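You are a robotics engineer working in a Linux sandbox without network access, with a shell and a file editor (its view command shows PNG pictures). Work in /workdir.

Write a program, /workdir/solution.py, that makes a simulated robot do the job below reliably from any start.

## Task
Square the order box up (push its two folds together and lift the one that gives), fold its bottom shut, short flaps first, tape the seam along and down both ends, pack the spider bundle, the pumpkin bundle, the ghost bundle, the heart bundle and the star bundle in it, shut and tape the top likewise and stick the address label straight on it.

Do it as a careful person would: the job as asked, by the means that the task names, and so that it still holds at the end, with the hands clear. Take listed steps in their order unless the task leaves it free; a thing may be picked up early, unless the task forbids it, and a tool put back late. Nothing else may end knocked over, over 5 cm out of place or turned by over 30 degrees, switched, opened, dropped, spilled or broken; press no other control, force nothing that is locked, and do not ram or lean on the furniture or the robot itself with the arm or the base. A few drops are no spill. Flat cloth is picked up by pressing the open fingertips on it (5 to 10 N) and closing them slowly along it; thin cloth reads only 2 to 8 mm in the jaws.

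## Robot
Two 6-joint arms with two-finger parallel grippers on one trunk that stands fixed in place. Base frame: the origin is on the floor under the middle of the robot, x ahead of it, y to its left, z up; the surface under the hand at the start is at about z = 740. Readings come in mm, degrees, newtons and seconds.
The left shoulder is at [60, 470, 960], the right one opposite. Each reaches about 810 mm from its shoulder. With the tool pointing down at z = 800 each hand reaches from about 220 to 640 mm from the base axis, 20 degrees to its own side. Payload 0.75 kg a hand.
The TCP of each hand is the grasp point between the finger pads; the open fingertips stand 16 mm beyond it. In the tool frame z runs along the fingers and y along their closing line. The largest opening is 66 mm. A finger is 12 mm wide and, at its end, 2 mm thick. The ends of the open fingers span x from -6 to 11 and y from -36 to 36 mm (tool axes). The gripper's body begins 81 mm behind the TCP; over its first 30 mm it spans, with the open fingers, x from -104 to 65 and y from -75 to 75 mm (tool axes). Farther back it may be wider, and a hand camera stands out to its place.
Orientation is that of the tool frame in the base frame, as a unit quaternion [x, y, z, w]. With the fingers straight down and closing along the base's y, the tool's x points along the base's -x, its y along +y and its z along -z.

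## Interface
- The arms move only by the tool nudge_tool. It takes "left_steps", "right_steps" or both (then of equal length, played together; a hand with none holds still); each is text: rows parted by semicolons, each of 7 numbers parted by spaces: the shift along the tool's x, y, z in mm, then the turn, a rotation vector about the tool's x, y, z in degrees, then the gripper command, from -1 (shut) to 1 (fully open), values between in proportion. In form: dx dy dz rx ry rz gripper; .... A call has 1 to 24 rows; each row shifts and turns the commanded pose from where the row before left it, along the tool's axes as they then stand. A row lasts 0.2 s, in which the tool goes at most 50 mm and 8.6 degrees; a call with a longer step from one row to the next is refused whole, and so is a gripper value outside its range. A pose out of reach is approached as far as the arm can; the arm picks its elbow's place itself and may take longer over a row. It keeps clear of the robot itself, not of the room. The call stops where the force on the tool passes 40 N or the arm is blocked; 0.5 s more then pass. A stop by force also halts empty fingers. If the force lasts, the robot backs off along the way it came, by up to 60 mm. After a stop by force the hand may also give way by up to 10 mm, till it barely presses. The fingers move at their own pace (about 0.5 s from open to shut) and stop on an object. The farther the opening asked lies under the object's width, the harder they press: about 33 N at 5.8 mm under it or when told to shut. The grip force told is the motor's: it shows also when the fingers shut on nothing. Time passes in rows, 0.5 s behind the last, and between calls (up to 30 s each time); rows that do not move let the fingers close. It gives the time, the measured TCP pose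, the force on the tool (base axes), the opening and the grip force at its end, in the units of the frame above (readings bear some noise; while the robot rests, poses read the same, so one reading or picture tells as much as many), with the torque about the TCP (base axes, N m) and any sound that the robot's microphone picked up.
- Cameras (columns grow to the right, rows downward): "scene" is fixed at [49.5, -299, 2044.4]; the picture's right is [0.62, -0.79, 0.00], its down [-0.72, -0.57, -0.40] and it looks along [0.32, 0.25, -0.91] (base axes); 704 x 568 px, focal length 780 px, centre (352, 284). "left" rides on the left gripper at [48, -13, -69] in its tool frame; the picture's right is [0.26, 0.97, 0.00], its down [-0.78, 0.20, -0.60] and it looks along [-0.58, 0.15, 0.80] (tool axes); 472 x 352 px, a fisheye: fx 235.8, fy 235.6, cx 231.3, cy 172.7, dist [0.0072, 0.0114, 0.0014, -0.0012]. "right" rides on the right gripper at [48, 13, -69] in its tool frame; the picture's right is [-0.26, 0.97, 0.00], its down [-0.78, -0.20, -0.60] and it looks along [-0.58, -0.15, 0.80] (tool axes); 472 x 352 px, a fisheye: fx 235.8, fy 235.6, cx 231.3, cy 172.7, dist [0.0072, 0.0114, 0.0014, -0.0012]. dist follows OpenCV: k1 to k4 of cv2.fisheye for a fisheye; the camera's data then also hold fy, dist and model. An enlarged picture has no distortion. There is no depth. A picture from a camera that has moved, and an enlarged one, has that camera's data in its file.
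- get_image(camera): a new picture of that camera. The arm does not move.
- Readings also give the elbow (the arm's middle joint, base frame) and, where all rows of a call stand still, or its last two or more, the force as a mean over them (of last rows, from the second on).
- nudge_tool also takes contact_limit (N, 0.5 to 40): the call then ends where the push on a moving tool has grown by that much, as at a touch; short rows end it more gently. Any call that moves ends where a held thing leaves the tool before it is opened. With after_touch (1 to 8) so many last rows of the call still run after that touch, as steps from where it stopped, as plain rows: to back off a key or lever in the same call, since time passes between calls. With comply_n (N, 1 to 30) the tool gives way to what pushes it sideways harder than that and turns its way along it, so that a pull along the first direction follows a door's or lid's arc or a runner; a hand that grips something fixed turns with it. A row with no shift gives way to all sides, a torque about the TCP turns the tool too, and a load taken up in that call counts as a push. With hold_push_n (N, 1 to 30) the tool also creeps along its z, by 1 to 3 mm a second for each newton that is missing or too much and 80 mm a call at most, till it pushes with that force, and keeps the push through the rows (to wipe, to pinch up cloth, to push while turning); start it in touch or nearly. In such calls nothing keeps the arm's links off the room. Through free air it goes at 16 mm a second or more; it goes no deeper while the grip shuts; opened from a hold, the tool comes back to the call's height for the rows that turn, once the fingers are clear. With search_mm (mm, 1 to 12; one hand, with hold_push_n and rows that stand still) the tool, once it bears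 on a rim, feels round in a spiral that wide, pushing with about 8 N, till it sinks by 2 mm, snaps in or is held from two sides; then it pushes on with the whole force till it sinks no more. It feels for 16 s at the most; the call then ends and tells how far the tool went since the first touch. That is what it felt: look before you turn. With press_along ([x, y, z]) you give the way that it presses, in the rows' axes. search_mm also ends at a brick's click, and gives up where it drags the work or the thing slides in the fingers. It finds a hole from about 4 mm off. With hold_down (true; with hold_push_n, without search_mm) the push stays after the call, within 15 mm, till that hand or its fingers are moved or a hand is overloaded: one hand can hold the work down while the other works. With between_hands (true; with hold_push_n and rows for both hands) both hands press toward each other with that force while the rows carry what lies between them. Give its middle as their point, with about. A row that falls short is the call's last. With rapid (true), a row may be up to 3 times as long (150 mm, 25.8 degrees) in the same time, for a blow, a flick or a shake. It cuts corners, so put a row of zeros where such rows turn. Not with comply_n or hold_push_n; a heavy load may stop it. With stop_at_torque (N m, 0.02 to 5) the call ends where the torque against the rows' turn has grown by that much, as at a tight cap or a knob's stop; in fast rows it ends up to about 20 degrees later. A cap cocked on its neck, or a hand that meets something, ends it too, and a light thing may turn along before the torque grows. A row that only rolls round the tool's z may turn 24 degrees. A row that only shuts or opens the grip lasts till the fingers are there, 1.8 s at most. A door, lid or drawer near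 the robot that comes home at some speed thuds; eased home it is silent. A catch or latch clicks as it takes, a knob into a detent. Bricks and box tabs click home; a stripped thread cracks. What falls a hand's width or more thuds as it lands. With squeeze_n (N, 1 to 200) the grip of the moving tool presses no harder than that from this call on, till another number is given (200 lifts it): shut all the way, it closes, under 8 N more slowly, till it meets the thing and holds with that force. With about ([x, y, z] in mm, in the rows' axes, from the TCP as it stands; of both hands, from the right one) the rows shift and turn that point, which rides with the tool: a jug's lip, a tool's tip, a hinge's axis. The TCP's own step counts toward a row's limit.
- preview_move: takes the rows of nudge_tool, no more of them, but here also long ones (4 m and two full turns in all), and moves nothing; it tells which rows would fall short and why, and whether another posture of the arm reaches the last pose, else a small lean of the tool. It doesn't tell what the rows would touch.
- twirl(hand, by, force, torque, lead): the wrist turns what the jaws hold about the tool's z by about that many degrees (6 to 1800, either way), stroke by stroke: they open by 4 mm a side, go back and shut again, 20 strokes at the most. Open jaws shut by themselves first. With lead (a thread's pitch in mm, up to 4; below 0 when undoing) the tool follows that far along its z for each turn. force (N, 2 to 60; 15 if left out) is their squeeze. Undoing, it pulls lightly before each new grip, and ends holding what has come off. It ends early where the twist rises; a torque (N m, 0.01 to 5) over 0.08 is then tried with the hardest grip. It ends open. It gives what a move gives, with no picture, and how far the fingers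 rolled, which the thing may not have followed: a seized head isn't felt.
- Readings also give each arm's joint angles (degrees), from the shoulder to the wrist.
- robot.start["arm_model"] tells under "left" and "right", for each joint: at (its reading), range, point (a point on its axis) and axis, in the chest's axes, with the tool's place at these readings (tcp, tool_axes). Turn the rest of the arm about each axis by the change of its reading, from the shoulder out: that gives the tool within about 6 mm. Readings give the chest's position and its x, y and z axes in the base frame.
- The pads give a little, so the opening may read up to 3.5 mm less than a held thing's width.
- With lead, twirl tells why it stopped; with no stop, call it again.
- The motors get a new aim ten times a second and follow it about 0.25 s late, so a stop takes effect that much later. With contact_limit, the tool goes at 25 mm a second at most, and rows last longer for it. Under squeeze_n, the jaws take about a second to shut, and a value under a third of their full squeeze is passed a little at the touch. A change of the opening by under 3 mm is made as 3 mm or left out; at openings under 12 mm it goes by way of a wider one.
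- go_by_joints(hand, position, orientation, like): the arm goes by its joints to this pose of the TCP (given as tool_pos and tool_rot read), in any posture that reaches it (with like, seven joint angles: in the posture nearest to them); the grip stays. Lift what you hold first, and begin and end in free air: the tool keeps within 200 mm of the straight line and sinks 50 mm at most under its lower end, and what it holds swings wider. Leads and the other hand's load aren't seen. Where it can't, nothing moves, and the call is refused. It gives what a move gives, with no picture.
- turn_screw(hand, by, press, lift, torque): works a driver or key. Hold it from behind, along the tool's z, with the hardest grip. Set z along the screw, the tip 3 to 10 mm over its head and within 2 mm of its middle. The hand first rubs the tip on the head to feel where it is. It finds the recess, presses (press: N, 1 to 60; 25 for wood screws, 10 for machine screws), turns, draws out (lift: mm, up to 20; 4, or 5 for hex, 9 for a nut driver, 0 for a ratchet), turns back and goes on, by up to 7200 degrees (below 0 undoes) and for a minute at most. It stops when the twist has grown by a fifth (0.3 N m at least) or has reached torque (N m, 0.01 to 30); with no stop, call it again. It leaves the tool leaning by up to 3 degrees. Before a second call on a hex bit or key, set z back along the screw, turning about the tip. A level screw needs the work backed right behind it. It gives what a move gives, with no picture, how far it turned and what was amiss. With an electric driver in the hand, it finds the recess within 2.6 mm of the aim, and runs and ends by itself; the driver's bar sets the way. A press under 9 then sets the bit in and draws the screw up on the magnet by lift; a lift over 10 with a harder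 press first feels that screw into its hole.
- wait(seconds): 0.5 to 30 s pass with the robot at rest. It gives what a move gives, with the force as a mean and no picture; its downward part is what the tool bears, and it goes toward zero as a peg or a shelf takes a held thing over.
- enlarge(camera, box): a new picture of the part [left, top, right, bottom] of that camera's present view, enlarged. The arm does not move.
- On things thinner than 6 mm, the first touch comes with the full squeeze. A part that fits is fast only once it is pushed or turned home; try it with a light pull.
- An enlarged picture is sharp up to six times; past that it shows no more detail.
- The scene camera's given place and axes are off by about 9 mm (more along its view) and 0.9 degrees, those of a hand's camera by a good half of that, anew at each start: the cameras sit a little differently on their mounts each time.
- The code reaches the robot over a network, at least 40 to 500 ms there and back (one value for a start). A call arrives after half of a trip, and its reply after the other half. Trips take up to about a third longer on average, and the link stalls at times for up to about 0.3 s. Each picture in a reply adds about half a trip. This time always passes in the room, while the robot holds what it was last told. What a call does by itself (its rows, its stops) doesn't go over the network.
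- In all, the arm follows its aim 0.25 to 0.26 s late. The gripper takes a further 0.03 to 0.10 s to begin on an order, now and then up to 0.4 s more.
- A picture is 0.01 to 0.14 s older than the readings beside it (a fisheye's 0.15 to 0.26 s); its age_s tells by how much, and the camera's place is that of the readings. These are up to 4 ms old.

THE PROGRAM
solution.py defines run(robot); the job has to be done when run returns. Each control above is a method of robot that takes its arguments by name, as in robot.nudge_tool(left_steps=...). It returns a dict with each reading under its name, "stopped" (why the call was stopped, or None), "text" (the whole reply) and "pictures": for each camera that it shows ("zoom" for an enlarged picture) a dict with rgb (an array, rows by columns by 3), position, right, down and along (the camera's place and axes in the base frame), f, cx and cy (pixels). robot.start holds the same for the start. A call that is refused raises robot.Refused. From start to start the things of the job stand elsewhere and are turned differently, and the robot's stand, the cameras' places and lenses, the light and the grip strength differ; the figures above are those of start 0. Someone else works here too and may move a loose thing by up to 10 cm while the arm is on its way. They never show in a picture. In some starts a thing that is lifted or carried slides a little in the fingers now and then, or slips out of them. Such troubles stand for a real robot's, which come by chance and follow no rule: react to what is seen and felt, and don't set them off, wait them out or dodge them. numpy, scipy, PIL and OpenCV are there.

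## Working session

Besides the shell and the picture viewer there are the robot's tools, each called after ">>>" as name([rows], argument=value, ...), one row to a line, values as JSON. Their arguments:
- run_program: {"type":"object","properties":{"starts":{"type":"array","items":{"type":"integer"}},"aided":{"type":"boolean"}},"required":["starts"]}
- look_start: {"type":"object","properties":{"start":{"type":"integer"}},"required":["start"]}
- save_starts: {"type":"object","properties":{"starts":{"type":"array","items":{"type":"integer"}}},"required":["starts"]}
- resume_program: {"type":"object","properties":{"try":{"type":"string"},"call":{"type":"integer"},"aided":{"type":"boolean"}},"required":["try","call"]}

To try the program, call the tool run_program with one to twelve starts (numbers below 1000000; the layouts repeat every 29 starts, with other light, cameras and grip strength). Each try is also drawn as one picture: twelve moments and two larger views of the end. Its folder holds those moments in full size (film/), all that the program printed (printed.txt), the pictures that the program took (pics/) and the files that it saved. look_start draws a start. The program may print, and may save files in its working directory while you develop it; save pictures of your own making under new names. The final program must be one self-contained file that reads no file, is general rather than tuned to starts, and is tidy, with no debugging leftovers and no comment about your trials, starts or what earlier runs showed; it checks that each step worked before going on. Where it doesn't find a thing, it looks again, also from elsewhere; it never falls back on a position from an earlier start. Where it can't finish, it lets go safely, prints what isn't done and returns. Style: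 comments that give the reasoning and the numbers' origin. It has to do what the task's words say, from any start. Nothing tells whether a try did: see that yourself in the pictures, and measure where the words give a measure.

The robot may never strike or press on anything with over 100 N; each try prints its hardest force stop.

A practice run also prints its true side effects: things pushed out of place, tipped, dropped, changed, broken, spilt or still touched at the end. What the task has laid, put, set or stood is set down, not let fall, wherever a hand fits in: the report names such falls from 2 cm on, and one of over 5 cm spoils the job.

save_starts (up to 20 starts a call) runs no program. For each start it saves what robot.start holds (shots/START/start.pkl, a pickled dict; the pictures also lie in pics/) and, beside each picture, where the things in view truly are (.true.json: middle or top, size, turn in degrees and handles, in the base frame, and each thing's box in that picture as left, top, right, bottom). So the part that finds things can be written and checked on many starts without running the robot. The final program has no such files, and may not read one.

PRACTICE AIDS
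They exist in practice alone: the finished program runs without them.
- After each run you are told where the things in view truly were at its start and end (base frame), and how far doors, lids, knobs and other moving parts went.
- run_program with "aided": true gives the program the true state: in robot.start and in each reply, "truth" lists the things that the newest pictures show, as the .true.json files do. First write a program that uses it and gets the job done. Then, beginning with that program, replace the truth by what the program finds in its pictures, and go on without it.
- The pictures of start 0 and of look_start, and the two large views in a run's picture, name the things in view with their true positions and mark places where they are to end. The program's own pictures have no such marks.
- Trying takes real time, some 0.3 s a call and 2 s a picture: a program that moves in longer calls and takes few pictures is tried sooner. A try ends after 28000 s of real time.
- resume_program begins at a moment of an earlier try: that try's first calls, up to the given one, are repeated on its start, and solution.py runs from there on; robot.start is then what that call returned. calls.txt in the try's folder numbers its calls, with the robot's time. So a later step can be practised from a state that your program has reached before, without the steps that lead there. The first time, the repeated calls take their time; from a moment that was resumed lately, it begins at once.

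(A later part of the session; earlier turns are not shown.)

```bash
cd /workdir; cat src/1_base.py src/3_motion.py
```

```text
import contextlib
import copy
import functools
import itertools
import math
from typing import NamedTuple

import cv2
import numpy as np
from scipy.spatial.transform import Rotation

X, Y, Z = np.eye(3)
ZERO = np.zeros(3)
HANDS = ('left', 'right')
TABLE = 740.0


class Trouble(Exception):
    """A step did not go as planned."""


class OutOfReach(Trouble):
    """No posture of the arm gives a pose; nothing has moved."""


# ---------------------------------------------------------------- geometry

def norm(v):
    return np.linalg.norm(v, axis=-1)


def unit(v):
    v = np.asarray(v, float)
    return v / norm(v)[..., None]


def sin(deg):
    return np.sin(np.radians(deg))


def cos(deg):
    return np.cos(np.radians(deg))


def wrap(deg, period=360):
    return (deg + period / 2) % period - period / 2


def heading(deg):
    return np.array([cos(deg), sin(deg), 0.0])


def yaw_of(v):
    return math.degrees(math.atan2(v[1], v[0]))


def level(v):
    return np.asarray(v, float) * [1, 1, 0]


def turn(vector):
    """The rotation matrix of a rotation vector."""
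    return cv2.Rodrigues(np.radians(np.asarray(vector, float)))[0]


def turn_of(R):
    """The rotation vector of a rotation matrix."""
    return np.degrees(Rotation.from_matrix(R).as_rotvec())


def spin(axis, deg):
    """Rotation matrices about the coordinate axis 0, 1 or 2, for any array of angles."""
    i, j = (axis + 1) % 3, (axis + 2) % 3
    R = np.zeros(np.shape(deg) + (3, 3))
    R[..., axis, axis] = 1
    R[..., i, i] = R[..., j, j] = cos(deg)
    R[..., j, i], R[..., i, j] = sin(deg), -sin(deg)
    return R


def frame(z, x=None, y=None):
    """Tool axes with the fingers along z, and x or y as near as may be to the one given."""
    z = unit(z)
    y = unit(np.cross(z, x if y is None else np.cross(y, z)))
    return np.column_stack([np.cross(y, z), y, z])


def leaning(*leans):
    """The fingers' direction when the wrist leans from the vertical by (level direction, angle) pairs."""
    return unit(-Z - sum(d * sin(a) / cos(a) for d, a in leans))


class Pose(NamedTuple):
    """A pose of the point between the fingertips, the opening (None: as it is) and the push to exert."""
    p: np.ndarray
    R: np.ndarray
    gap: float = None
    push: np.ndarray = ZERO

    def moved(self, shift):
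        return self._replace(p=self.p + shift)

    def but(self, **changes):
        return self._replace(**changes)

    def toward(self, other, t):
        return Pose(self.p + (other.p - self.p) * t, self.R @ turn(t * turn_of(self.R.T @ other.R)),
                    self.gap if other.gap is None else other.gap, self.push + (other.push - self.push) * t)

    def steps_to(self, other, mm, deg):
        return math.ceil(max(norm(other.p - self.p) / mm, norm(turn_of(self.R.T @ other.R)) / deg, 1))


class Solids(NamedTuple):
    """Cuboids: their middles, axes and half sizes."""
    middle: np.ndarray
    axes: np.ndarray
    half: np.ndarray

    @staticmethod
    def of(items):
        return Solids(*(np.array(column, float) for column in zip(*items)))

    def placed(self, p, R):
        return Solids(p + self.middle @ R.T, R @ self.axes, self.half)

    def plus(self, other):
        return Solids(*(np.concatenate(pair) for pair in zip(self, other)))

    def footprints(self):
        corners = np.array([[1, 1, 0], [1, -1, 0], [-1, -1, 0], [-1, 1, 0]])
        return [(middle + corners * half @ axes.T)[:, :2] for middle, axes, half in zip(*self)]

    def distance(self, points):
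        """From each point to the nearest cuboid; below 0 inside."""
        out = np.abs((points.reshape(-1, 3) - self.middle[:, None]) @ self.axes) - self.half[:, None]
        return (norm(np.maximum(out, 0)) + np.minimum(out.max(-1), 0)).min(0).reshape(points.shape[:-1])

    def depth(self, eye, rays):
        """How far each ray goes to the first cuboid; infinite if it misses them all."""
        start = (eye - self.middle)[:, None] @ self.axes
        along = rays.reshape(-1, 3) @ self.axes + 1e-12
        a, b = (-self.half[:, None] - start) / along, (self.half[:, None] - start) / along
        enter, leave = np.minimum(a, b).max(-1), np.maximum(a, b).min(-1)
        return np.where((enter < leave) & (enter > 0), enter, np.inf).min(0).reshape(rays.shape[:-1])


# ---------------------------------------------------------------- the arms' build

# Lengths and ranges as robot.start["arm_model"] gives them. The fingertips are 16 mm beyond the TCP.
SIDE = {'left': 1, 'right': -1}
SHOULDER = {hand: np.array([60.0, 470.0 * SIDE[hand], 960.0]) for hand in HANDS}
UPPER_ARM, FOREARM, TIP, HAND = np.array([60.0, 0.0, 300.0]), 300.0, 16.0, 215.7
# The wrist's bend is kept on its positive side: rows that pass through zero there shift the command.
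RANGE = np.array([[-175, 175], [-104, 70], [2, 178], [-175, 175], [6, 126], [-175, 175]], float)
TOOL_AXES = spin(1, 90)
OPEN = 66.0


def links(hand, q):
    """Elbow, wrist, fingertip and tool axes for any array of six joint angles."""
    s = -SIDE[hand]
    upper = spin(2, s * q[..., 0]) @ spin(1, q[..., 1])
    lower = upper @ spin(1, q[..., 2] - 90)
    R = lower @ spin(0, s * q[..., 3]) @ spin(1, q[..., 4]) @ spin(0, s * q[..., 5]) @ TOOL_AXES
    elbow = SHOULDER[hand] + upper @ UPPER_ARM
    wrist = elbow + FOREARM * lower[..., 0]
    return elbow, wrist, wrist + HAND * R[..., 2], R


def forward(hand, q):
    return Pose(*links(hand, q)[2:])


def inverse(hand, pose):
    """The joint angles for a pose, or None where the arm is too short (5 mm are kept in hand)."""
    s, upper, offset = -SIDE[hand], norm(UPPER_ARM), yaw_of(UPPER_ARM[[2, 0]])
    w = pose.p - HAND * pose.R[:, 2] - SHOULDER[hand]
    d = norm(w)
    if not 120 < d < upper + FOREARM - 5:
        return None
    q1 = math.degrees(math.acos(w[2] / d) - math.acos((upper ** 2 + d * d - FOREARM ** 2) / (2 * upper * d))) - offset
    q2 = 180 + offset - math.degrees(math.acos((upper ** 2 + FOREARM ** 2 - d * d) / (2 * upper * FOREARM)))
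    M = (spin(2, yaw_of(w)) @ spin(1, q1 + q2 - 90)).T @ pose.R @ TOOL_AXES.T
    return np.array([s * yaw_of(w), q1, q2, s * yaw_of([-M[2, 0], M[1, 0]]),
                     math.degrees(math.acos(np.clip(M[0, 0], -1, 1))), s * yaw_of([M[0, 2], M[0, 1]])])


def spare(q):
    """Degrees to the nearest end of a joint's range."""
    return -math.inf if q is None else float(np.minimum(q - RANGE[:, 0], RANGE[:, 1] - q).min())


def ease_of(q):
    """The same, but counting the elbow as straight at 22 degrees: from there on it gains the hand under 5 mm."""
    return -50 if q is None else min(spare(q), q[2] - 22)


# The hand as balls (x, y, z, radius; tool axes, from the fingertips), after the spans in its description:
# a finger (y from its pad), then the rail, the fisheye camera, the second camera, motor and wrist.
FINGER_BALLS = np.array([[0, 1, -5, 6], [2, 5, -18, 9], [5, 10, -34, 12], [7, 16, -52, 17], [9, 18, -76, 20]], float)
BODY_BALLS = np.array([[0, y, -119, 23] for y in (-53, -26, 0, 26, 53)]
                      + [[46, 0, -94, 25], [-45, 0, -145, 18], [-86, 0, -132, 26], [0, 0, -155, 40], [0, 0, -212, 40]], float)


def balls(hand, q, gap, load=None):
    """Middles and radii of balls that cover the arm, its hand and what that holds."""
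    elbow, wrist, p, R = links(hand, q)
    finger = FINGER_BALLS + [0, gap / 2, 0, 0]
    tool = np.vstack([finger, finger * [1, -1, 1, 1], BODY_BALLS] + ([] if load is None else [load]))
    t = np.linspace(0.14, 1, 7)[:, None]
    arm = [a[..., None, :] + (b - a)[..., None, :] * t for a, b in ((wrist, elbow), (elbow, SHOULDER[hand]))]
    middles = np.concatenate([p[..., None, :] + tool[:, :3] @ np.swapaxes(R, -1, -2), *arm], axis=-2)
    return middles, np.r_[tool[:, 3], [38] * 7, [52] * 7]


# ---------------------------------------------------------------- moving

# The joints are soft. From comparing commands with readings: each stays behind its command by a dead band
# (degrees), sags under the arm's weight (degrees), and gives way to a load by its stiffness (N m / rad).
DEAD_BAND = np.array([0.13, 0.92, 0.5, 0.2, 0.2, 0.35])
SAG = np.array([0.0, 0.85, 0.3, 0.0, 0.1, 0.0])
STIFFNESS = np.array([150.0, 265.0, 170.0, 70.0, 40.0, 12.0])
# Corners of a finger (tool axes, from the tip of its pad), to tell where it shows in its own camera.
FINGER_HULL = np.array([[x, y, z] for z, xs, back in ((1, (-7, 7), 4), (-46, (-9, 24), 22), (-64, (-10, 31), 42), (-101, (-12, 42), 50))
                        for x in xs for y in (-1, back)], float)
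# A hand camera's place, and the middle of what it sees past the fingers (tool axes, from the fingertips).
CAMERA = {hand: (np.array([48, -13 * side, -85]), unit([-0.4, 0.1 * side, 0.9])) for hand, side in SIDE.items()}


class Row(NamedTuple):
    """One step of an arm: the pose meant, its joint readings, the lead over friction, and the pose commanded."""
    aim: Pose
    joints: np.ndarray
    lead: np.ndarray
    command: Pose


class Arm:
    def __init__(self, hand, rig, reply):
        self.hand, self.rig = hand, rig
        self.carry(None)
        self.read(reply)
        self.restart(self.width)

    def carry(self, load, way_back=None, contact=ZERO):
        """Balls round what the hand holds, the poses that would lay it down again, and the point that it pushes with.
        Balls and point are in the tool's axes, from the fingertips."""
        self.load, self.way_back, self.contact = load, way_back, contact

    def read(self, reply):
        R = Rotation.from_quat(reply[self.hand + '_tool_rot']).as_matrix()
        q = np.delete(np.array(reply[self.hand + '_joint angles'], float), 2)
        # The pose is told more finely than the joints.
        fine = inverse(self.hand, Pose(reply[self.hand + '_tool_pos'] + TIP * R[:, 2], R))
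        self.q = fine if fine is not None and np.abs(fine - q).max() < 0.3 else q
        self.width = reply[self.hand + '_width']
        self.force = np.array(reply[self.hand + '_wrist_force'], float)

    def restart(self, gap, sag=SAG):
        """Take the command, which is never told, to be what holds the arm where it is."""
        self.sag = SAG.copy()
        self.row = Row(self.pose.but(gap=gap), self.q, np.zeros(6), forward(self.hand, self.q - sag))

    @property
    def pose(self):
        return self.rig.tool(self.hand, self.q)

    @property
    def aim(self):
        """The last pose asked for, by the newest estimate of the rig."""
        return self.rig.tool(self.hand, self.row.joints).but(gap=self.row.aim.gap, push=self.row.aim.push)

    def balls(self, q=None, gap=None):
        return balls(self.hand, (self.q if q is None else q) + self.rig.x[Rig.PART[self.hand][:6]],
                     self.row.aim.gap if gap is None else gap, self.load)

    def reaches(self, *poses, degrees=5):
        joints = [self.rig.joints(self.hand, pose) for pose in poses]
        return all(spare(q) > degrees for q in joints) and (np.abs(np.diff(joints, axis=0)) < 120).all()

    def posture(self, pose):
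        """The joint readings for a pose. Where the arm falls a little short, the hand leans about its contact."""
        for deg in range(16):
            leaned = [pose.R @ turn(deg * heading(way)) for way in range(0, 360 if deg else 1, 20)]
            postures = [self.rig.joints(self.hand, Pose(pose.p + (pose.R - R) @ self.contact, R)) for R in leaned]
            q = max(postures, key=ease_of)
            if spare(q) > 2:
                lean_log(self.hand, deg, pose)
                return q
        raise OutOfReach(f'the {self.hand} hand cannot get to {pose.p.round()}')

    def row_to(self, aim, last, q=None):
        """Command beyond the aim by the dead band, against the sag, and by what the push will bend the arm."""
        q = self.posture(aim) if q is None else q
        if np.abs(q - last.joints).max() > 90:
            raise OutOfReach(f'the {self.hand} hand cannot turn on to {aim.p.round()}')
        lead = np.clip(last.lead + 8 * (q - last.joints), -DEAD_BAND, DEAD_BAND)
        _, _, p, R = links(self.hand, q + 0.01 * np.eye(7, 6))
        point = p + R @ self.contact
        torque = (point[:6] - point[6]) @ aim.push / 1000 / math.radians(0.01)
        return Row(aim, q, lead, forward(self.hand, q + lead - self.sag + np.degrees(torque / STIFFNESS)))

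    def learn(self):
        """After a move through free air, what is left between aim and reading is sag."""
        self.sag = self.sag + 0.8 * (self.q - self.row.joints)
        if np.abs(self.sag - SAG).max() > 3.5:
            self.restart(self.row.aim.gap)


class Stopped(Trouble):
    """The robot ended a call early, by force or because something left the fingers."""


class Motion:
    """Both arms, moved in true coordinates."""

    def __init__(self, robot, rig):
        self.robot, self.rig = robot, rig
        self.arm = {hand: Arm(hand, rig, robot.start) for hand in HANDS}
        self.overview = View('scene', robot.start['pictures']['scene'])
        self.random = np.random.default_rng(0)

    def call(self, name, **arguments):
        try:
            reply = getattr(self.robot, name)(**arguments)
        except self.robot.Refused as refusal:
            for arm in self.arm.values():
                arm.restart(arm.row.aim.gap)
            raise Trouble(f'a call was refused: {refusal}') from refusal
        if 'left_tool_pos' in reply:
            for arm in self.arm.values():
                arm.read(reply)
        return reply

    def go(self, mm=25, deg=6, rest=0, touching=False, **paths):
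        """Move one hand or both in straight lines through a pose or a list of poses, by so many mm and degrees a row."""
        paths = {hand: [path] if isinstance(path, Pose) else path for hand, path in paths.items()}
        rows = {hand: [self.arm[hand].row._replace(aim=self.arm[hand].aim)] for hand in paths}
        for goals in zip(*paths.values()):
            starts = [rows[hand][-1].aim for hand in paths]
            # A push grows by 5 N a row at the most.
            n = max(max(a.steps_to(b, mm, deg), math.ceil(norm(b.push - a.push) / 5)) for a, b in zip(starts, goals))
            for hand, a, b in zip(paths, starts, goals):
                for k in range(1, n + 1):
                    rows[hand].append(self.arm[hand].row_to(a.toward(b, k / n), rows[hand][-1]))
        self.play({hand: path[1:] + path[-1:] * rest for hand, path in rows.items()}, touching)

    def play(self, paths, touching):
        """Send rows, split where a step would pass the robot's limits of 50 mm and 8.6 degrees."""
        steps, last = [], {hand: self.arm[hand].row for hand in paths}
        for rows in zip(*paths.values()):
            n = max(last[hand].command.steps_to(row.command, 45, 8.4) for hand, row in zip(paths, rows))
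            steps += [{hand: row._replace(command=last[hand].command.toward(row.command, k / n))
                       for hand, row in zip(paths, rows)} for k in range(1, n + 1)]
            last = steps[-1]
        for first in range(0, len(steps), 24):
            text = {hand: [] for hand in paths}
            for step in steps[first:first + 24]:
                for hand, row in step.items():
                    a, b = self.arm[hand].row.command, row.command
                    shift = a.R.T @ (b.p - a.p - TIP * (b.R[:, 2] - a.R[:, 2]))
                    grip = np.clip(2 * row.aim.gap / OPEN - 1, -1, 1)
                    text[hand].append(' '.join(f'{v:.3f}' for v in (*shift, *turn_of(a.R.T @ b.R), grip)))
                    self.arm[hand].row = row
            reply = self.call('nudge_tool', **{hand + '_steps': '; '.join(rows) for hand, rows in text.items()})
            if reply['stopped']:
                for hand in paths:
                    self.arm[hand].restart(self.arm[hand].row.aim.gap, sag=0)
                raise Stopped(reply['stopped'])
        if not touching:
            for hand in paths:
                self.arm[hand].learn()

    def settle(self, *hands, mm=1.5):
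        """Take up what the last move through free air has left over. A joint that went too far backs off and comes
        again from the same side: turning it round would bring in its friction twice, and that is not known so well."""
        for _ in range(3):
            paths = {}
            for arm in (self.arm[hand] for hand in hands):
                if norm(arm.pose.p - arm.aim.p) > mm:
                    row, need = arm.row._replace(aim=arm.aim), arm.row.joints - arm.q
                    over = (row.lead * need < 0) & (np.abs(row.lead) > 0.7 * DEAD_BAND)
                    row = row._replace(lead=np.where(over, row.lead, np.clip(row.lead + 8 * need, -DEAD_BAND, DEAD_BAND)))
                    back = arm.row_to(row.aim, row, row.joints - 0.3 * over * np.sign(row.lead))
                    paths[arm.hand] = [back, back, *[arm.row_to(row.aim, back, row.joints)] * 2]
            if paths:
                self.play(paths, False)

    def feel_down(self, **poses):
        """From these poses, lower the hands by small steps until each bears on something. Friction alone shows as 3 N."""
        for _ in range(9):
            self.go(mm=4, touching=True, **poses)
            poses = {hand: pose.moved(-2.5 * Z) for hand, pose in poses.items() if self.arm[hand].force[2] < 8}
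            if not poses:
                return
        raise Trouble('the fingers meet nothing')

    def lag(self, *hands):
        """How far these hands are from their aims, at the most."""
        return max(norm(self.arm[hand].pose.p - self.arm[hand].aim.p) for hand in hands)

    def grip(self, **gaps):
        """Open or shut, and give the fingers their half second and the 0.4 s by which they may start late."""
        self.go(rest=3, touching=True, **{hand: self.arm[hand].aim.but(gap=gap) for hand, gap in gaps.items()})

    def clearance(self, hand, q, things, gap=None):
        """For each posture, the least gap from the arm to the things and to the other arm."""
        middles, radii = self.arm[hand].balls(q, gap)
        others, other_radii = self.arm['right' if hand == 'left' else 'left'].balls()
        between = (norm(middles[..., None, :] - others) - other_radii).min(-1) - 15
        return (np.minimum(things.distance(middles[..., :-3, :]), between[..., :-3]) - radii[:-3]).min(-1)

    def route(self, hand, goal, things, gap):
        """Joint postures from here to the goal that keep clear of the things: straight, else by one or two random stops."""
        start = self.arm[hand].row.joints
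        ends = self.clearance(hand, np.array([start, goal]), things, gap)

        def line(a, b):
            return np.linspace(a, b, int(np.abs((b - a) / [2, 2, 2.5, 4, 4, 5]).max()) + 2)[1:]

        def clear(path):
            # 25 mm are kept, but near the ends no more than these have.
            away = [np.abs((path - end) * [1, 1, 1, 0.4, 0.5, 0.2]).max(1) for end in (start, goal)]
            need = np.minimum(25, np.minimum(ends[0] - 3 + away[0], ends[1] - 3 + away[1]))
            return (self.clearance(hand, path, things, gap) > need).all()

        def by(*stops):
            points = [start, *stops, goal]
            return np.vstack([line(a, b) for a, b in zip(points, points[1:])])

        def stop(near, scale):
            raised = near + scale * (self.random.normal(size=6) * [15, 10, 12, 20, 15, 20] + [0, -12, -8, 0, 0, 0])
            return np.clip(raised, RANGE[:, 0] + 5, RANGE[:, 1] - 5)

        if clear(by()):
            return by()
        for scale in (0.4, 0.7, 1.0, 1.5, 2.0):
            tries = [by(stop(start + (goal - start) * self.random.random(), scale)) for _ in range(25)]
            tries += [by(stop(start, scale), stop(goal, scale)) for _ in range(25)]
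            for path in sorted(tries, key=len):
                if clear(path):
                    return path
        raise OutOfReach(f'the {hand} hand finds no free way')

    def travel(self, hand, pose, things, pace=2):
        """Go to a pose by the joints, round the things. The path has a posture every 2 degrees; pace of them make a row."""
        arm = self.arm[hand]
        gap = arm.row.aim.gap if pose.gap is None else pose.gap
        rows = [arm.row]
        for q in self.route(hand, arm.posture(pose), things, max(gap, arm.row.aim.gap))[::-pace][::-1]:
            rows.append(arm.row_to(self.rig.tool(hand, q).but(gap=gap), rows[-1], q))
        self.play({hand: rows[1:] + rows[-1:]}, False)

    def vantage(self, hand, target, distance, things, wish=None, steep=40):
        """A free pose whose camera looks down on the target, at least so steeply.

        Of many drawn by lot it takes the one nearest to the wished wrist angles, else to the present posture.
        """
        camera, sight = CAMERA[hand]
        found = []
        for R in Rotation.random(3000, random_state=1).as_matrix():
            if (R @ sight)[2] < -sin(steep) and R[2, 2] < -0.3:
                pose = Pose(target - R @ (camera + distance * sight), R, OPEN)
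                q = self.rig.joints(hand, pose)
                if spare(q) > 8:
                    cost = norm((q - self.arm[hand].q) * [2, 2, 2, 1, 1, 0.6]) if wish is None else norm(q[3:] - wish)
                    found.append((cost, q, pose))
        for _, q, pose in sorted(found, key=lambda item: item[0]):
            if self.clearance(hand, q, things, OPEN) > 30:
                return pose
        raise OutOfReach(f'the {hand} hand finds no place to look at {target.round()} from')

    def view(self, camera, around=None, masked=HANDS):
        """A picture, with the robot's parts masked out. Around a point, the scene camera's is enlarged to 520 mm."""
        if camera == 'scene' and around is not None:
            whole = self.overview
            middle = whole.pixels(around, self.rig.eye(whole))
            half = 260 * whole.focal[0] / norm(around - whole.told.p) * np.array([1, 0.81])
            middle = np.clip(middle, half, whole.free.shape[::-1] - half)
            reply = self.call('enlarge', camera=camera, box=[round(v) for v in (*(middle - half), *(middle + half))])
        else:
            reply = self.call('get_image', camera=camera)
        view = View(camera, next(iter(reply['pictures'].values())))
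        if camera != 'scene':
            arm = self.arm[camera]
            view.joints, read = arm.q, forward(camera, arm.q)
            view.play = 0.06 * norm(arm.aim.push)       # under a push the links flex beyond what the motors tell
            for side in (-1, 1):
                corners = (FINGER_HULL + [0, arm.width / 2, 0]) * [1, side, 1]
                edges = corners[:, None, None] + (corners[None, :, None] - corners[:, None, None]) * np.linspace(0, 1, 6)[:, None]
                view.hide(read.p + edges.reshape(-1, 3) @ read.R.T, 13)
            if arm.load is not None:
                view.hide_balls(read.p + arm.load[:, :3] @ read.R.T, arm.load[:, 3] + 8)
            view.free[view.rays(np.stack(np.indices(view.free.shape)[::-1], axis=-1)) @ view.told.R[:, 2] < cos(58)] = 0
        view.eye = self.rig.eye(view)
        for hand in set(masked) - {camera}:
            middles, radii = self.arm[hand].balls()
            view.hide_balls(middles, radii + 14)
        return view
```

```bash
cd /workdir; cat src/4_things.py src/5_poses.py
```

```text
# ---------------------------------------------------------------- the things on the table

def block(low, high):
    low, high = np.array(low, float), np.array(high, float)
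    return (low + high) / 2, np.eye(3), (high - low) / 2


def standing(x, y, size, turns=(0,)):
    """Cuboids on the table, about (x, y) in a thing's own axes. Several turned ones make a drum."""
    return [(np.array([x, y, TABLE + size[2] / 2]), spin(2, deg), np.array(size) / 2) for deg in turns]


# Sizes as measured in the pictures, each in the thing's own level axes.
FLAT_BOX = Solids.of(standing(HALF_WIDE, 0, (370, 240, 12)))
BOARD = Solids.of(standing(0, 0, (190, 280, 13)))
BUNDLE_ZONE = Solids.of(standing(0, 0, (160, 256, 44)))
# The gun lies on its side, x from the handle to the roller. It is placed by the middle of its handle.
HANDLE = Solids.of([block((-60, -11, TABLE + 14), (60, 11, TABLE + 44))])
HUB = Solids.of(standing(129, 25.5, (72, 30, 57), (0, 45, 90, 135)))
GUN = HANDLE.plus(Solids.of(standing(129, 25.5, (100, 42, 58), (0, 45, 90, 135)) + standing(205, -20, (85, 55, 58))
                            + standing(65, 15, (50, 50, 58))))
GUN_MIDDLE = 29.0       # the height of the handle's middle and of the tape's
# From the handle's middle: the roller, the orange parts (roll, roller and the tape between them), and balls round all.
ROLLER, ROLLER_RADIUS = np.array([235.0, -33.5, 0.0]), 12.0
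TAPE = Solids.of([([129.5, 26.5, 0], spin(2, deg), (53, 10.5, 24)) for deg in np.arange(0, 180, 22.5)]
                 + [(ROLLER, spin(2, deg), (11.5, 5, 24)) for deg in (0, 45, 90, 135)] + [([202.7, 2.7, 0], spin(2, -61.7), (47, 0.5, 24))])
GUN_BALLS = np.array([[-45, 0, 0, 20], [0, 0, 0, 20], [45, 0, 0, 24], [129, 25.5, 0, 61], [190, -10, 0, 45], [225, -25, 0, 38]], float)
# The label lies on its feeder, x along it from the end that overhangs.
LABEL_HEIGHT = TABLE + 75
LABEL = Solids.of([block((-50, -31, LABEL_HEIGHT - 0.4), (50, 31, LABEL_HEIGHT + 0.4))])
FEEDER = Solids.of(standing(33, 0, (118, 120, 75)))

BOARD_TOP, BUNDLE_HEIGHT = TABLE + 13, 31.0


class Bundle(NamedTuple):
    name: str
    closing: float      # the way in which it is narrow enough for the fingers: 0 along its paper band, 90 across
    length: float       # at right angles to that
    slot: tuple         # its place in the box: column along the long walls, and far (1) or near (-1) row
    half: tuple         # the right half of its top's outline, as x, y, x, y ...
    only_right: tuple = ()

    @property
    def outline(self):
        half = np.reshape(self.half, (-1, 2))
        return np.vstack([np.reshape(self.half[:-4] + self.only_right + self.half[-4:], (-1, 2)), half[::-1] * [-1, 1]])


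BUNDLES = (
    Bundle('spider', 90, 80, (0, 1), (12, -27, 18, -19, 41, -19, 41, -2, 30, 2, 20, 1, 19, 3, 26, 9, 38, 7, 38, 10, 30, 15,
                                          18, 9, 13, 14, 18, 20, 28, 22, 26, 26, 16, 25, 9, 15)),
    Bundle('pumpkin', 0, 62, (1, 1), (14, -30, 15, -25, 28, -18, 28, -2, 23, 9, 16, 16, 5, 18, 2, 30), (21, 20, 21, 26, 16, 23, 7, 23)),
    Bundle('ghost', 0, 65, (-1, 1), (0, -25, 10, -32, 19, -25, 27, -30, 28, -3, 25, -1, 20, 19, 13, 28, 4, 32)),
    Bundle('heart', 90, 61, (1, -1), (0, -27, 4, -20, 23, -20, 23, -3, 29, 4, 30, 14, 24, 23, 16, 26, 9, 25, 0, 17)),
    Bundle('star', 90, 58, (-1, -1), (0, -20, 18, -27, 17, -19, 21, -18, 21, -2, 29, 7, 10, 12, 0, 27)))

PLATE = block((-300, -900, 0), (172, 900, 838))         # the robot's own
FAR_SIDE = block((650, -200, 0), (1500, 1200, 1010))    # where the instruction cards stand
# On long ways the arms also keep above all that lies on the table, which is under 80 mm high.
ROOM = Solids.of([PLATE, FAR_SIDE, block((172, -1200, 0), (1500, 1200, TABLE + 80))])
# Where the hands' cameras first look for the board, the box, and the gun and the label.
LEFT_PART, MIDDLE_PART, RIGHT_PART = np.array([[440, 190, 770], [450, -100, 750], [470, -420, 780]], float)


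def find_flat_box(views):
    plan = Plan(views, [450, -150, TABLE + 8], (640, 900), 3)
    return plan.best_match(card_like(plan.rgb), FLAT_BOX.footprints(), range(-177, 1, 3))


def find_board(views, box):
    """Other boards look much the same, but only this one is crowded with bright things narrower than 60 mm."""
    plan = Plan(views[:1], [450, 170, BOARD_TOP + BUNDLE_HEIGHT], (420, 700), 3)
    ground = cv2.morphologyEx(np.nan_to_num(plan.rgb[..., 0], nan=255), cv2.MORPH_OPEN, np.ones((20, 20)))
    bright = ramp(np.nan_to_num(plan.rgb[..., 0]) / (ground + 8), 1.3, 1.8)
    crowded = cv2.minMaxLoc(cv2.GaussianBlur(bright, (0, 0), 25, borderType=cv2.BORDER_CONSTANT))[3]
    plan = Plan(views, [*plan.point(*crowded)[:2], BOARD_TOP], (480, 480), 3)
    image = np.where(box.distance(plan.points) < 12, 0, board_like(plan.rgb))
    return plan.best_match(image, BOARD.footprints(), range(-180, 0, 3), within=55)


def find_gun(views):
    plan = Plan(views, [430, -450, TABLE + 48], (560, 640), 3)
    return plan.best_match(red_like(plan.rgb), HANDLE.plus(HUB).footprints(), range(-90, 90, 3))


def find_label(views):
    plan = Plan(views, [600, -330, LABEL_HEIGHT], (400, 560), 2)
    return plan.best_match(paper_like(plan.rgb), LABEL.footprints(), range(-90, 90, 3))


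def brightest(plan, channel):
    """Where a colour channel is the brightest within 20 mm, which holds in sun and shadow alike."""
    value = np.nan_to_num(plan.rgb[..., channel])
    near = np.ones((int(40 / plan.mm),) * 2, np.uint8)
    return ramp(value / (cv2.dilate(cv2.GaussianBlur(value, (0, 0), 2 / plan.mm), near) + 5), 0.45, 0.9)


def refine_label(view, near, z):
    """Its place from a rough one; None if it is not there. In blue it stands out from card and tape, too."""
    plan = Plan([view], [*near[:2], z], (190, 190), 0.7)
    place, score = plan.best_match(brightest(plan, 2), LABEL.footprints(), near[2] + np.arange(-15, 15.1, 0.75), rim=4, depth=3)
    log('label', place, '%.2f' % score)
    return place if score > 0.2 else None


def find_bundles(views, bundles, middle, z, box=None):
    """Rough places of these bundles, if their tops, bright in red, are at height z, and the least of their scores.
    They are much alike, so the surest match goes first, and its spot is then closed to the others. So is the box."""
    plan = Plan(views, [*middle[:2], z], (520, 680), 1.3)
    image, found, matches, least = brightest(plan, 0), {}, {}, 1
    if box is not None:
        behind = np.isfinite(box.depth(views[0].eye.p, plan.points[::4, ::4] - views[0].eye.p))
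        image[cv2.resize(np.uint8(behind), image.shape[::-1]) > 0] = 0.5
    while len(found) < len(bundles):
        for bundle in set(bundles) - set(found) - set(matches):
            matches[bundle] = plan.best_match(image, [bundle.outline], range(0, 360, 5), rim=4, depth=4)
        best = max(matches, key=lambda bundle: matches[bundle][1])
        found[best], least = matches[best][0], min(least, matches[best][1])
        log('find', best.name, matches[best])
        image[norm(plan.points[..., :2] - found[best][:2]) < 30] = 0.5
        matches = {bundle: match for bundle, match in matches.items() if norm(match[0][:2] - found[best][:2]) > 45}
    return found, least


def refine_bundle(views, bundle, near, z):
    """Its place from a rough one; None if it is not there."""
    plan = Plan(views, [*near[:2], z], (140, 140), 0.7)
    place, score = plan.best_match(brightest(plan, 0), [bundle.outline], near[2] + np.arange(-20, 21, 2), rim=4, depth=4)
    log('refine', bundle.name, place, '%.2f' % score)
    return place if score > 0.25 and norm(place[:2] - near[:2]) < 25 else None


def find_table_edge(views):
    """The x at which the table begins: the gap before it is darker all along."""
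    plan = Plan(views, [240, 0, TABLE], (240, 1000), 3)
    shade = np.log(plan.rgb.mean(-1) + 8)
    steps = np.nan_to_num(np.clip(shade[:, 3:] - shade[:, :-3], -0.3, 0.3)).sum(0)
    return plan.point(np.flatnonzero(steps > 0.6 * steps.max())[-1] + 0.5, 0)[0]


# ---------------------------------------------------------------- where the hands go, in the box's own terms

class Site(NamedTuple):
    """A point of the box, with u along its long walls (to the robot's right) and e across (away from the robot)."""
    c: np.ndarray
    u: np.ndarray
    e: np.ndarray

    @staticmethod
    def of(place, z):
        return Site(np.array([*place[:2], z]), heading(place[2]), heading(place[2] + 90))

    def at(self, u, e, z):
        return self.c + u * self.u + e * self.e + z * Z

    def moved(self, shift):
        return self._replace(c=self.c + shift)


def on_flat_box(place, hand, u, e, lean, shear=0):
    """Shut fingertips on a spot of the flat box, which swings up if that stands open by some shear.
    The wrist leans toward its shoulder as far as the reach asks for."""
    radius = min(u + HALF_LONG, 2 * HALF_WIDE)
    spot = Site.of(place, TABLE).at(u - radius * (1 - cos(shear)), e, 9 + radius * sin(shear))
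    back = unit(level(SHOULDER[hand] - spot))
    return Pose(spot, frame(leaning((back, lean)), x=back), 0)


def at_folds(flat, out, up, push=0):
    """Shut fingertips at the two folds of the flat box. They lean outward, so that an edge of each, which the
    fold can turn on, bears on it: flat pads would hold the fold shut."""
    return {'left': Pose(flat.at(-HALF_LONG - out, 0, up[0]), frame(leaning((-flat.u, 27.5)), y=-flat.u), 0, push * flat.u),
            'right': Pose(flat.at(HALF_LONG + 2 * HALF_WIDE + out, 0, up[1]), frame(leaning((flat.u, 26)), y=-flat.u), 0,
                          -push * flat.u)}


def rising_hinge(flat, shear):
    return flat.at(HALF_LONG + 2 * HALF_WIDE * cos(shear), 0, CARD + 2 * HALF_WIDE * sin(shear))


def at_rising_fold(flat, shear):
    """The shut right fingertips at the fold that rises, on its arc about the lower corner."""
    return at_folds(flat, 0, (0, 0))['right'].but(p=rising_hinge(flat, shear))


def astride_fold(flat, shear, lean=21, push=ZERO):
    """The open right fingers about that fold. At a lean of 21 degrees only the outer pad touches, and it stands
    steeply enough not to lift the box. From 13 degrees down the inner tip bears on the upper wall, and can drag it.
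    (Both at once would clamp a fold that is still sharp.) Past square the wrist leans toward the robot, for the reach."""
    down, steep = min(OPEN * sin(lean), 15) - CARD, max(shear, 90 - lean)
    outer = rising_hinge(flat, shear) + (CARD - down * cos(steep)) / sin(steep) * flat.u - down * Z
    R = frame(leaning((flat.u, lean), (-flat.e, np.interp(shear, (96, 125), (0, 20)))), y=-flat.u)
    return Pose(outer + OPEN / 2 * R[:, 1], R, OPEN, push)


DIP = 15


def on_upper_flap(middle, rolled, depth, dip, slant):
    """Fingers over and under the lying tube's upper near flap, with the tube rolled by so much toward standing.
    They dip, which keeps the hand off the robot's plate and bends the flap up, and they come in at a slant."""
    roll = turn(-rolled * middle.u)
    way = turn(-dip * middle.u) @ (middle.e * cos(slant) - middle.u * sin(slant))
    spot = -(LONG_HINGE + FLAP - depth) * middle.e + (HALF_WIDE + CARD / 2 + 42 * sin(dip)) * Z
    return Pose(middle.c + roll @ spot, roll @ frame(way, y=turn(-dip * middle.u) @ -Z))


def standing_up(middle, stand, slant, t):
    """The hand at that flap, the part t of the way from where the tube's middle lies to 40 mm over where it shall stand."""
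    site = Site.of(middle + (stand - middle) * t, TABLE + (LONG_HINGE + FLAP - 1.5) * sin(90 * t) + (HALF_WIDE + CARD) * cos(90 * t) + 40)
    return on_upper_flap(site, 90 * t, 30, DIP - (DIP + 8) * t, slant)


def astride_short_flaps(top, angle, radius):
    """Fingers on both sides of each short flap, both flaps leaning toward the left by that angle."""
    way = Z * cos(angle) - top.u * sin(angle)
    return {hand: Pose(top.at(-side * (HALF_LONG + CARD / 2), 0, 0) + radius * way, frame(-way, x=-top.e))
            for hand, side in SIDE.items()}


def on_short_flap(top, hand, angle, off=0):
    """A shut fingertip on the outside of a short flap, or so far off it. The hand leans away from the other one and
    toward the robot, which keeps its rail and second camera off the long flaps. The push is the crease's: it bends
    with 16 N mm a degree, and by 35 degrees it has begun to yield."""
    inward = top.u * SIDE[hand]
    radius = np.interp(angle, (60, 110), (50, 40))
    way, face = Z * cos(angle) + inward * sin(angle), Z * sin(angle) - inward * cos(angle)
    force = 0 if off else np.interp(angle, (30, 60, 130), (0, 4, 9))
    return Pose(top.at(-SIDE[hand] * (HALF_LONG + CARD / 2), 28, 0) + radius * way + (5 + off) * face,
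                frame(leaning((-inward, np.interp(angle, (0, 40), (35, 17))), (-top.e, 18)), x=-top.e), 0, -force * face)


def between_short_flaps(top, up, gap):
    """Fingers in the gap between the short flaps: opened there, their backs hold both flaps down."""
    return Pose(top.at(0, 3, up), frame(-Z, x=-top.e), gap)


def over_long_flap(top, hand, angle, up=0, force=0):
    """A shut finger laid from outside over a long flap's edge: the far one for the left hand, the near one for the
    right. Pressed down, its sloping back sends the flap inward, and the push goes into the table instead of tipping
    the light box. Both hands work at the left end, which is the one that the left hand reaches."""
    side, slope, over = SIDE[hand], np.interp(angle, (30, 42), (10, 15)), 22
    along, slant = (-92, 32) if hand == 'left' else (-55, 25)
    ahead = spin(2, slant) @ (-side * top.e)
    way, under = ahead * cos(slope) - Z * sin(slope), -ahead * sin(slope) - Z * cos(slope)
    edge = top.at(along, side * (HALF_WIDE + CARD / 2 - FLAP * sin(angle)), CARD + FLAP * cos(angle) + up)
    return Pose(edge + over * way - (2 + 0.44 * over) * under, frame(way, x=side * np.cross(ahead, Z)), 0, -force * Z)


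def on_long_flap(top, hand, angle, off=0, force=0):
    """A shut fingertip on the outside of that flap, or so far off it. It stays on one spot, since rubbing would drag
    the box. The hands face each other, or they would turn the box between them, and they lean apart."""
    out = SIDE[hand] * top.e
    way, face = Z * cos(angle) - out * sin(angle), Z * sin(angle) + out * cos(angle)
    R = frame(leaning((out, 36), (-top.u, 25)) if hand == 'left' else leaning((out, 21), (top.u, 6)), x=-top.u)
    return Pose(top.at(-55, 0, CARD) + (HALF_WIDE + CARD / 2) * out + 55 * way + (5 + off) * face, R, 0, -force * face)


def across_seam(top, up, force=0):
    """The open left fingers on both long flaps, leaning back so that the gun can come near."""
    return Pose(top.at(-20, 0, 8 + up), frame(leaning((-top.u, 42)), x=-Z), OPEN, -force * Z)


def beside_seam(top, up, force=0):
    """The open left fingers on the far long flap, leaning away from the gun's way."""
    return Pose(top.at(-10, 56, 6 + up), frame(leaning((top.e, 38), (-top.u, 15)), x=-top.e), OPEN, -force * Z)


def at_handle(gun, up=0, twist=0):
    """Fingers at the gun's handle, as near to the heavy roll as they fit, and twisted by so much against it."""
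    return Pose(Site.of(gun, TABLE + 5).at(32, 0, up), frame(-Z, x=heading(gun[2] + twist)))


def over_gun(gun, twist):
    """The right camera on the gun's handle and roll."""
    pose = at_handle(gun, 190, twist)
    return Pose(pose.p - 20 * pose.R[:, 0], pose.R @ spin(1, 25), 54)


# Lifted, the gun swings in the fingers until its handle lies against the hand: its pose in the tool's axes.
HANG = 47.5
HANGING = Pose(np.array([-5, 5, -44.0]), np.array([[cos(HANG), 0, sin(HANG)], [0, -1, 0], [sin(HANG), 0, -cos(HANG)]]).T)


def gun_balls(grasp):
    return np.column_stack([grasp.p + GUN_BALLS[:, :3] @ grasp.R.T, GUN_BALLS[:, 3]])


def with_roller(top, grasp, u, z, lean=8, push=(0, 0)):
    """The pose that has the roller's axis at (u, z) from the middle of the shut flaps' surface. The handle stands up
    from it and leans by so much toward the left, which is the way that the gun goes."""
    gun = np.column_stack([top.u * sin(lean) - Z * cos(lean), top.u * cos(lean) + Z * sin(lean), -top.e])
    R = gun @ grasp.R.T
    return Pose(top.at(u, 0, 1.5 * CARD + z) - R @ (grasp.p + grasp.R @ ROLLER), R, 0, push[0] * top.u + push[1] * Z)


def laying_gun(gun, hang, twist):
    """The hand on its arc about the gun's nose, which rests on the table while the gun swings back to level."""
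    reach = ROLLER[0] - 32
    return at_handle(gun, reach * sin(hang), twist).moved(reach * (1 - cos(hang)) * heading(gun[2] + twist))


def facing_end(top, hand):
    """The hand's camera on the end wall at its side."""
    out = -SIDE[hand] * top.u
    return Pose(top.c + (HALF_LONG + 70) * out + 25 * Z, frame(leaning((unit(level(SHOULDER[hand] - top.c)), 8)), x=out), OPEN)


# The box's outer corner from its middle, and the angle of the diagonal to its length.
CORNER = np.array([HALF_LONG, HALF_WIDE]) + CARD
DIAGONAL = yaw_of(CORNER)


def at_corners(site, slope=50, rolled=0, out=0, force=0):
    """Open fingers astride the far left and the near right corner: only the pads have any grip on the card.

    The box is rolled by so much about that diagonal. The hands swing about their fingertips meanwhile, so that they
    slope down to it before the half turn and after it.
    """
    diagonal, way = heading(yaw_of(site.u) - DIAGONAL), heading(yaw_of(site.u) - 50)
    roll, slope = turn(rolled * diagonal), slope * cos(rolled)
    tips = OPEN / 2 * (sin(50) * site.u - cos(50) * site.e) - (4 + out) * way
    return {hand: Pose(site.c - side * (norm(CORNER) * diagonal - roll @ tips),
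                       roll @ frame(side * way * cos(slope) - Z * sin(slope), x=Z), OPEN, side * force * diagonal)
            for hand, side in SIDE.items()}


def turning_over(old, new):
    """The way on which the box is lifted from one place, rolled over and landed at another, as (site, slope, rolled).

    The corners are taken about where it balances, 99 mm up before and 67 mm up after. It rolls where both hands have
    the most play in their joints, and so high that its flaps, which swing 173 mm wide, pass over the things.
    """
    start, high, end = np.r_[old, TABLE + 99], np.array([385, -105, -60, TABLE + 245]), np.r_[new + [0, 0, 2 * DIAGONAL], TABLE + 67]
    path = [(start + (high - start) * [t, t, t, min(1, 2 * t + 0.2)], 0) for t in np.linspace(0, 1, 9)]
    path += [(high, rolled) for rolled in range(10, 181, 10)]
    path += [(high + (end - high) * [t, t, t, 0.8 * t * t], 180) for t in np.linspace(0, 1, 9)[1:]] + [(end, 180)]
    return [(Site.of(at[:3], at[3]), 32 if rolled < 90 else 52, rolled) for at, rolled in path]


# The hand is 169 mm broad across its two cameras and the box 150. So it goes in with its closing line along the box,
# leaning so far toward the small camera that the large one stays above the flaps. It takes a bundle leaning alike.
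PACKING_LEAN, GRIP_DEPTH = 24, 13


def at_bundle(site, lean, tilt=0):
    """Fingers that close along u on a bundle whose top is at the site. The wrist leans toward e, and tilts toward u."""
    R = turn(tilt * site.e) @ frame(leaning((site.e, lean)), x=site.e)
    return Pose(site.at(0, 0, -GRIP_DEPTH), R, OPEN)


def in_slot(place, slot):
    """A bundle's lowest edge 5 mm over the box's floor. At the ends the hand tilts, for its rail to clear the wall."""
    column, row = slot
    tilt = 21 * column * row
    middle = Site.of(place, TABLE + 2 * CARD + 5 + BUNDLE_HEIGHT + 26 * abs(sin(tilt))).at(62 * column, 35 * row, 0)
    return at_bundle(Site.of([*middle[:2], place[2] + 90 + 90 * row], middle[2]), PACKING_LEAN, tilt).but(gap=0)


def by_short_flaps(top, up=0, bent=True):
    """Fingers on both short flaps, to carry the open box. The left hand leans out toward its far-off arm, and bends
    its flap that way once it has it."""
    upright = astride_short_flaps(top, 0, 48 + up)
    left = astride_short_flaps(top, 25, 48)['left'].moved(up * Z)
    return {**upright, 'left': left if bent else left.but(p=upright['left'].p - 6 * top.u)}


def pinching(label, u, up, slope=25, gap=0):
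    """Fingers over and under a label, u from its middle along its length. The slope lifts the rail off what is below."""
    return Pose(label.at(u, 0, up), frame(label.u * cos(slope) - Z * sin(slope), y=Z), gap)


def label_site(top):
    """As the leaflet shows it: along the seam and beside it. The right hand brings it from the right."""
    return Site(top.at(0, 37, 1.5 * CARD), -top.u, -top.e)


def on_label(label, u, e, up=0, force=0):
    """The shut left fingers, leaning so far that only their slick side rubs on the label."""
    return Pose(label.at(u, e, 2 + up), frame(leaning((label.u, 35)), y=label.u), 0, -force * Z)
```

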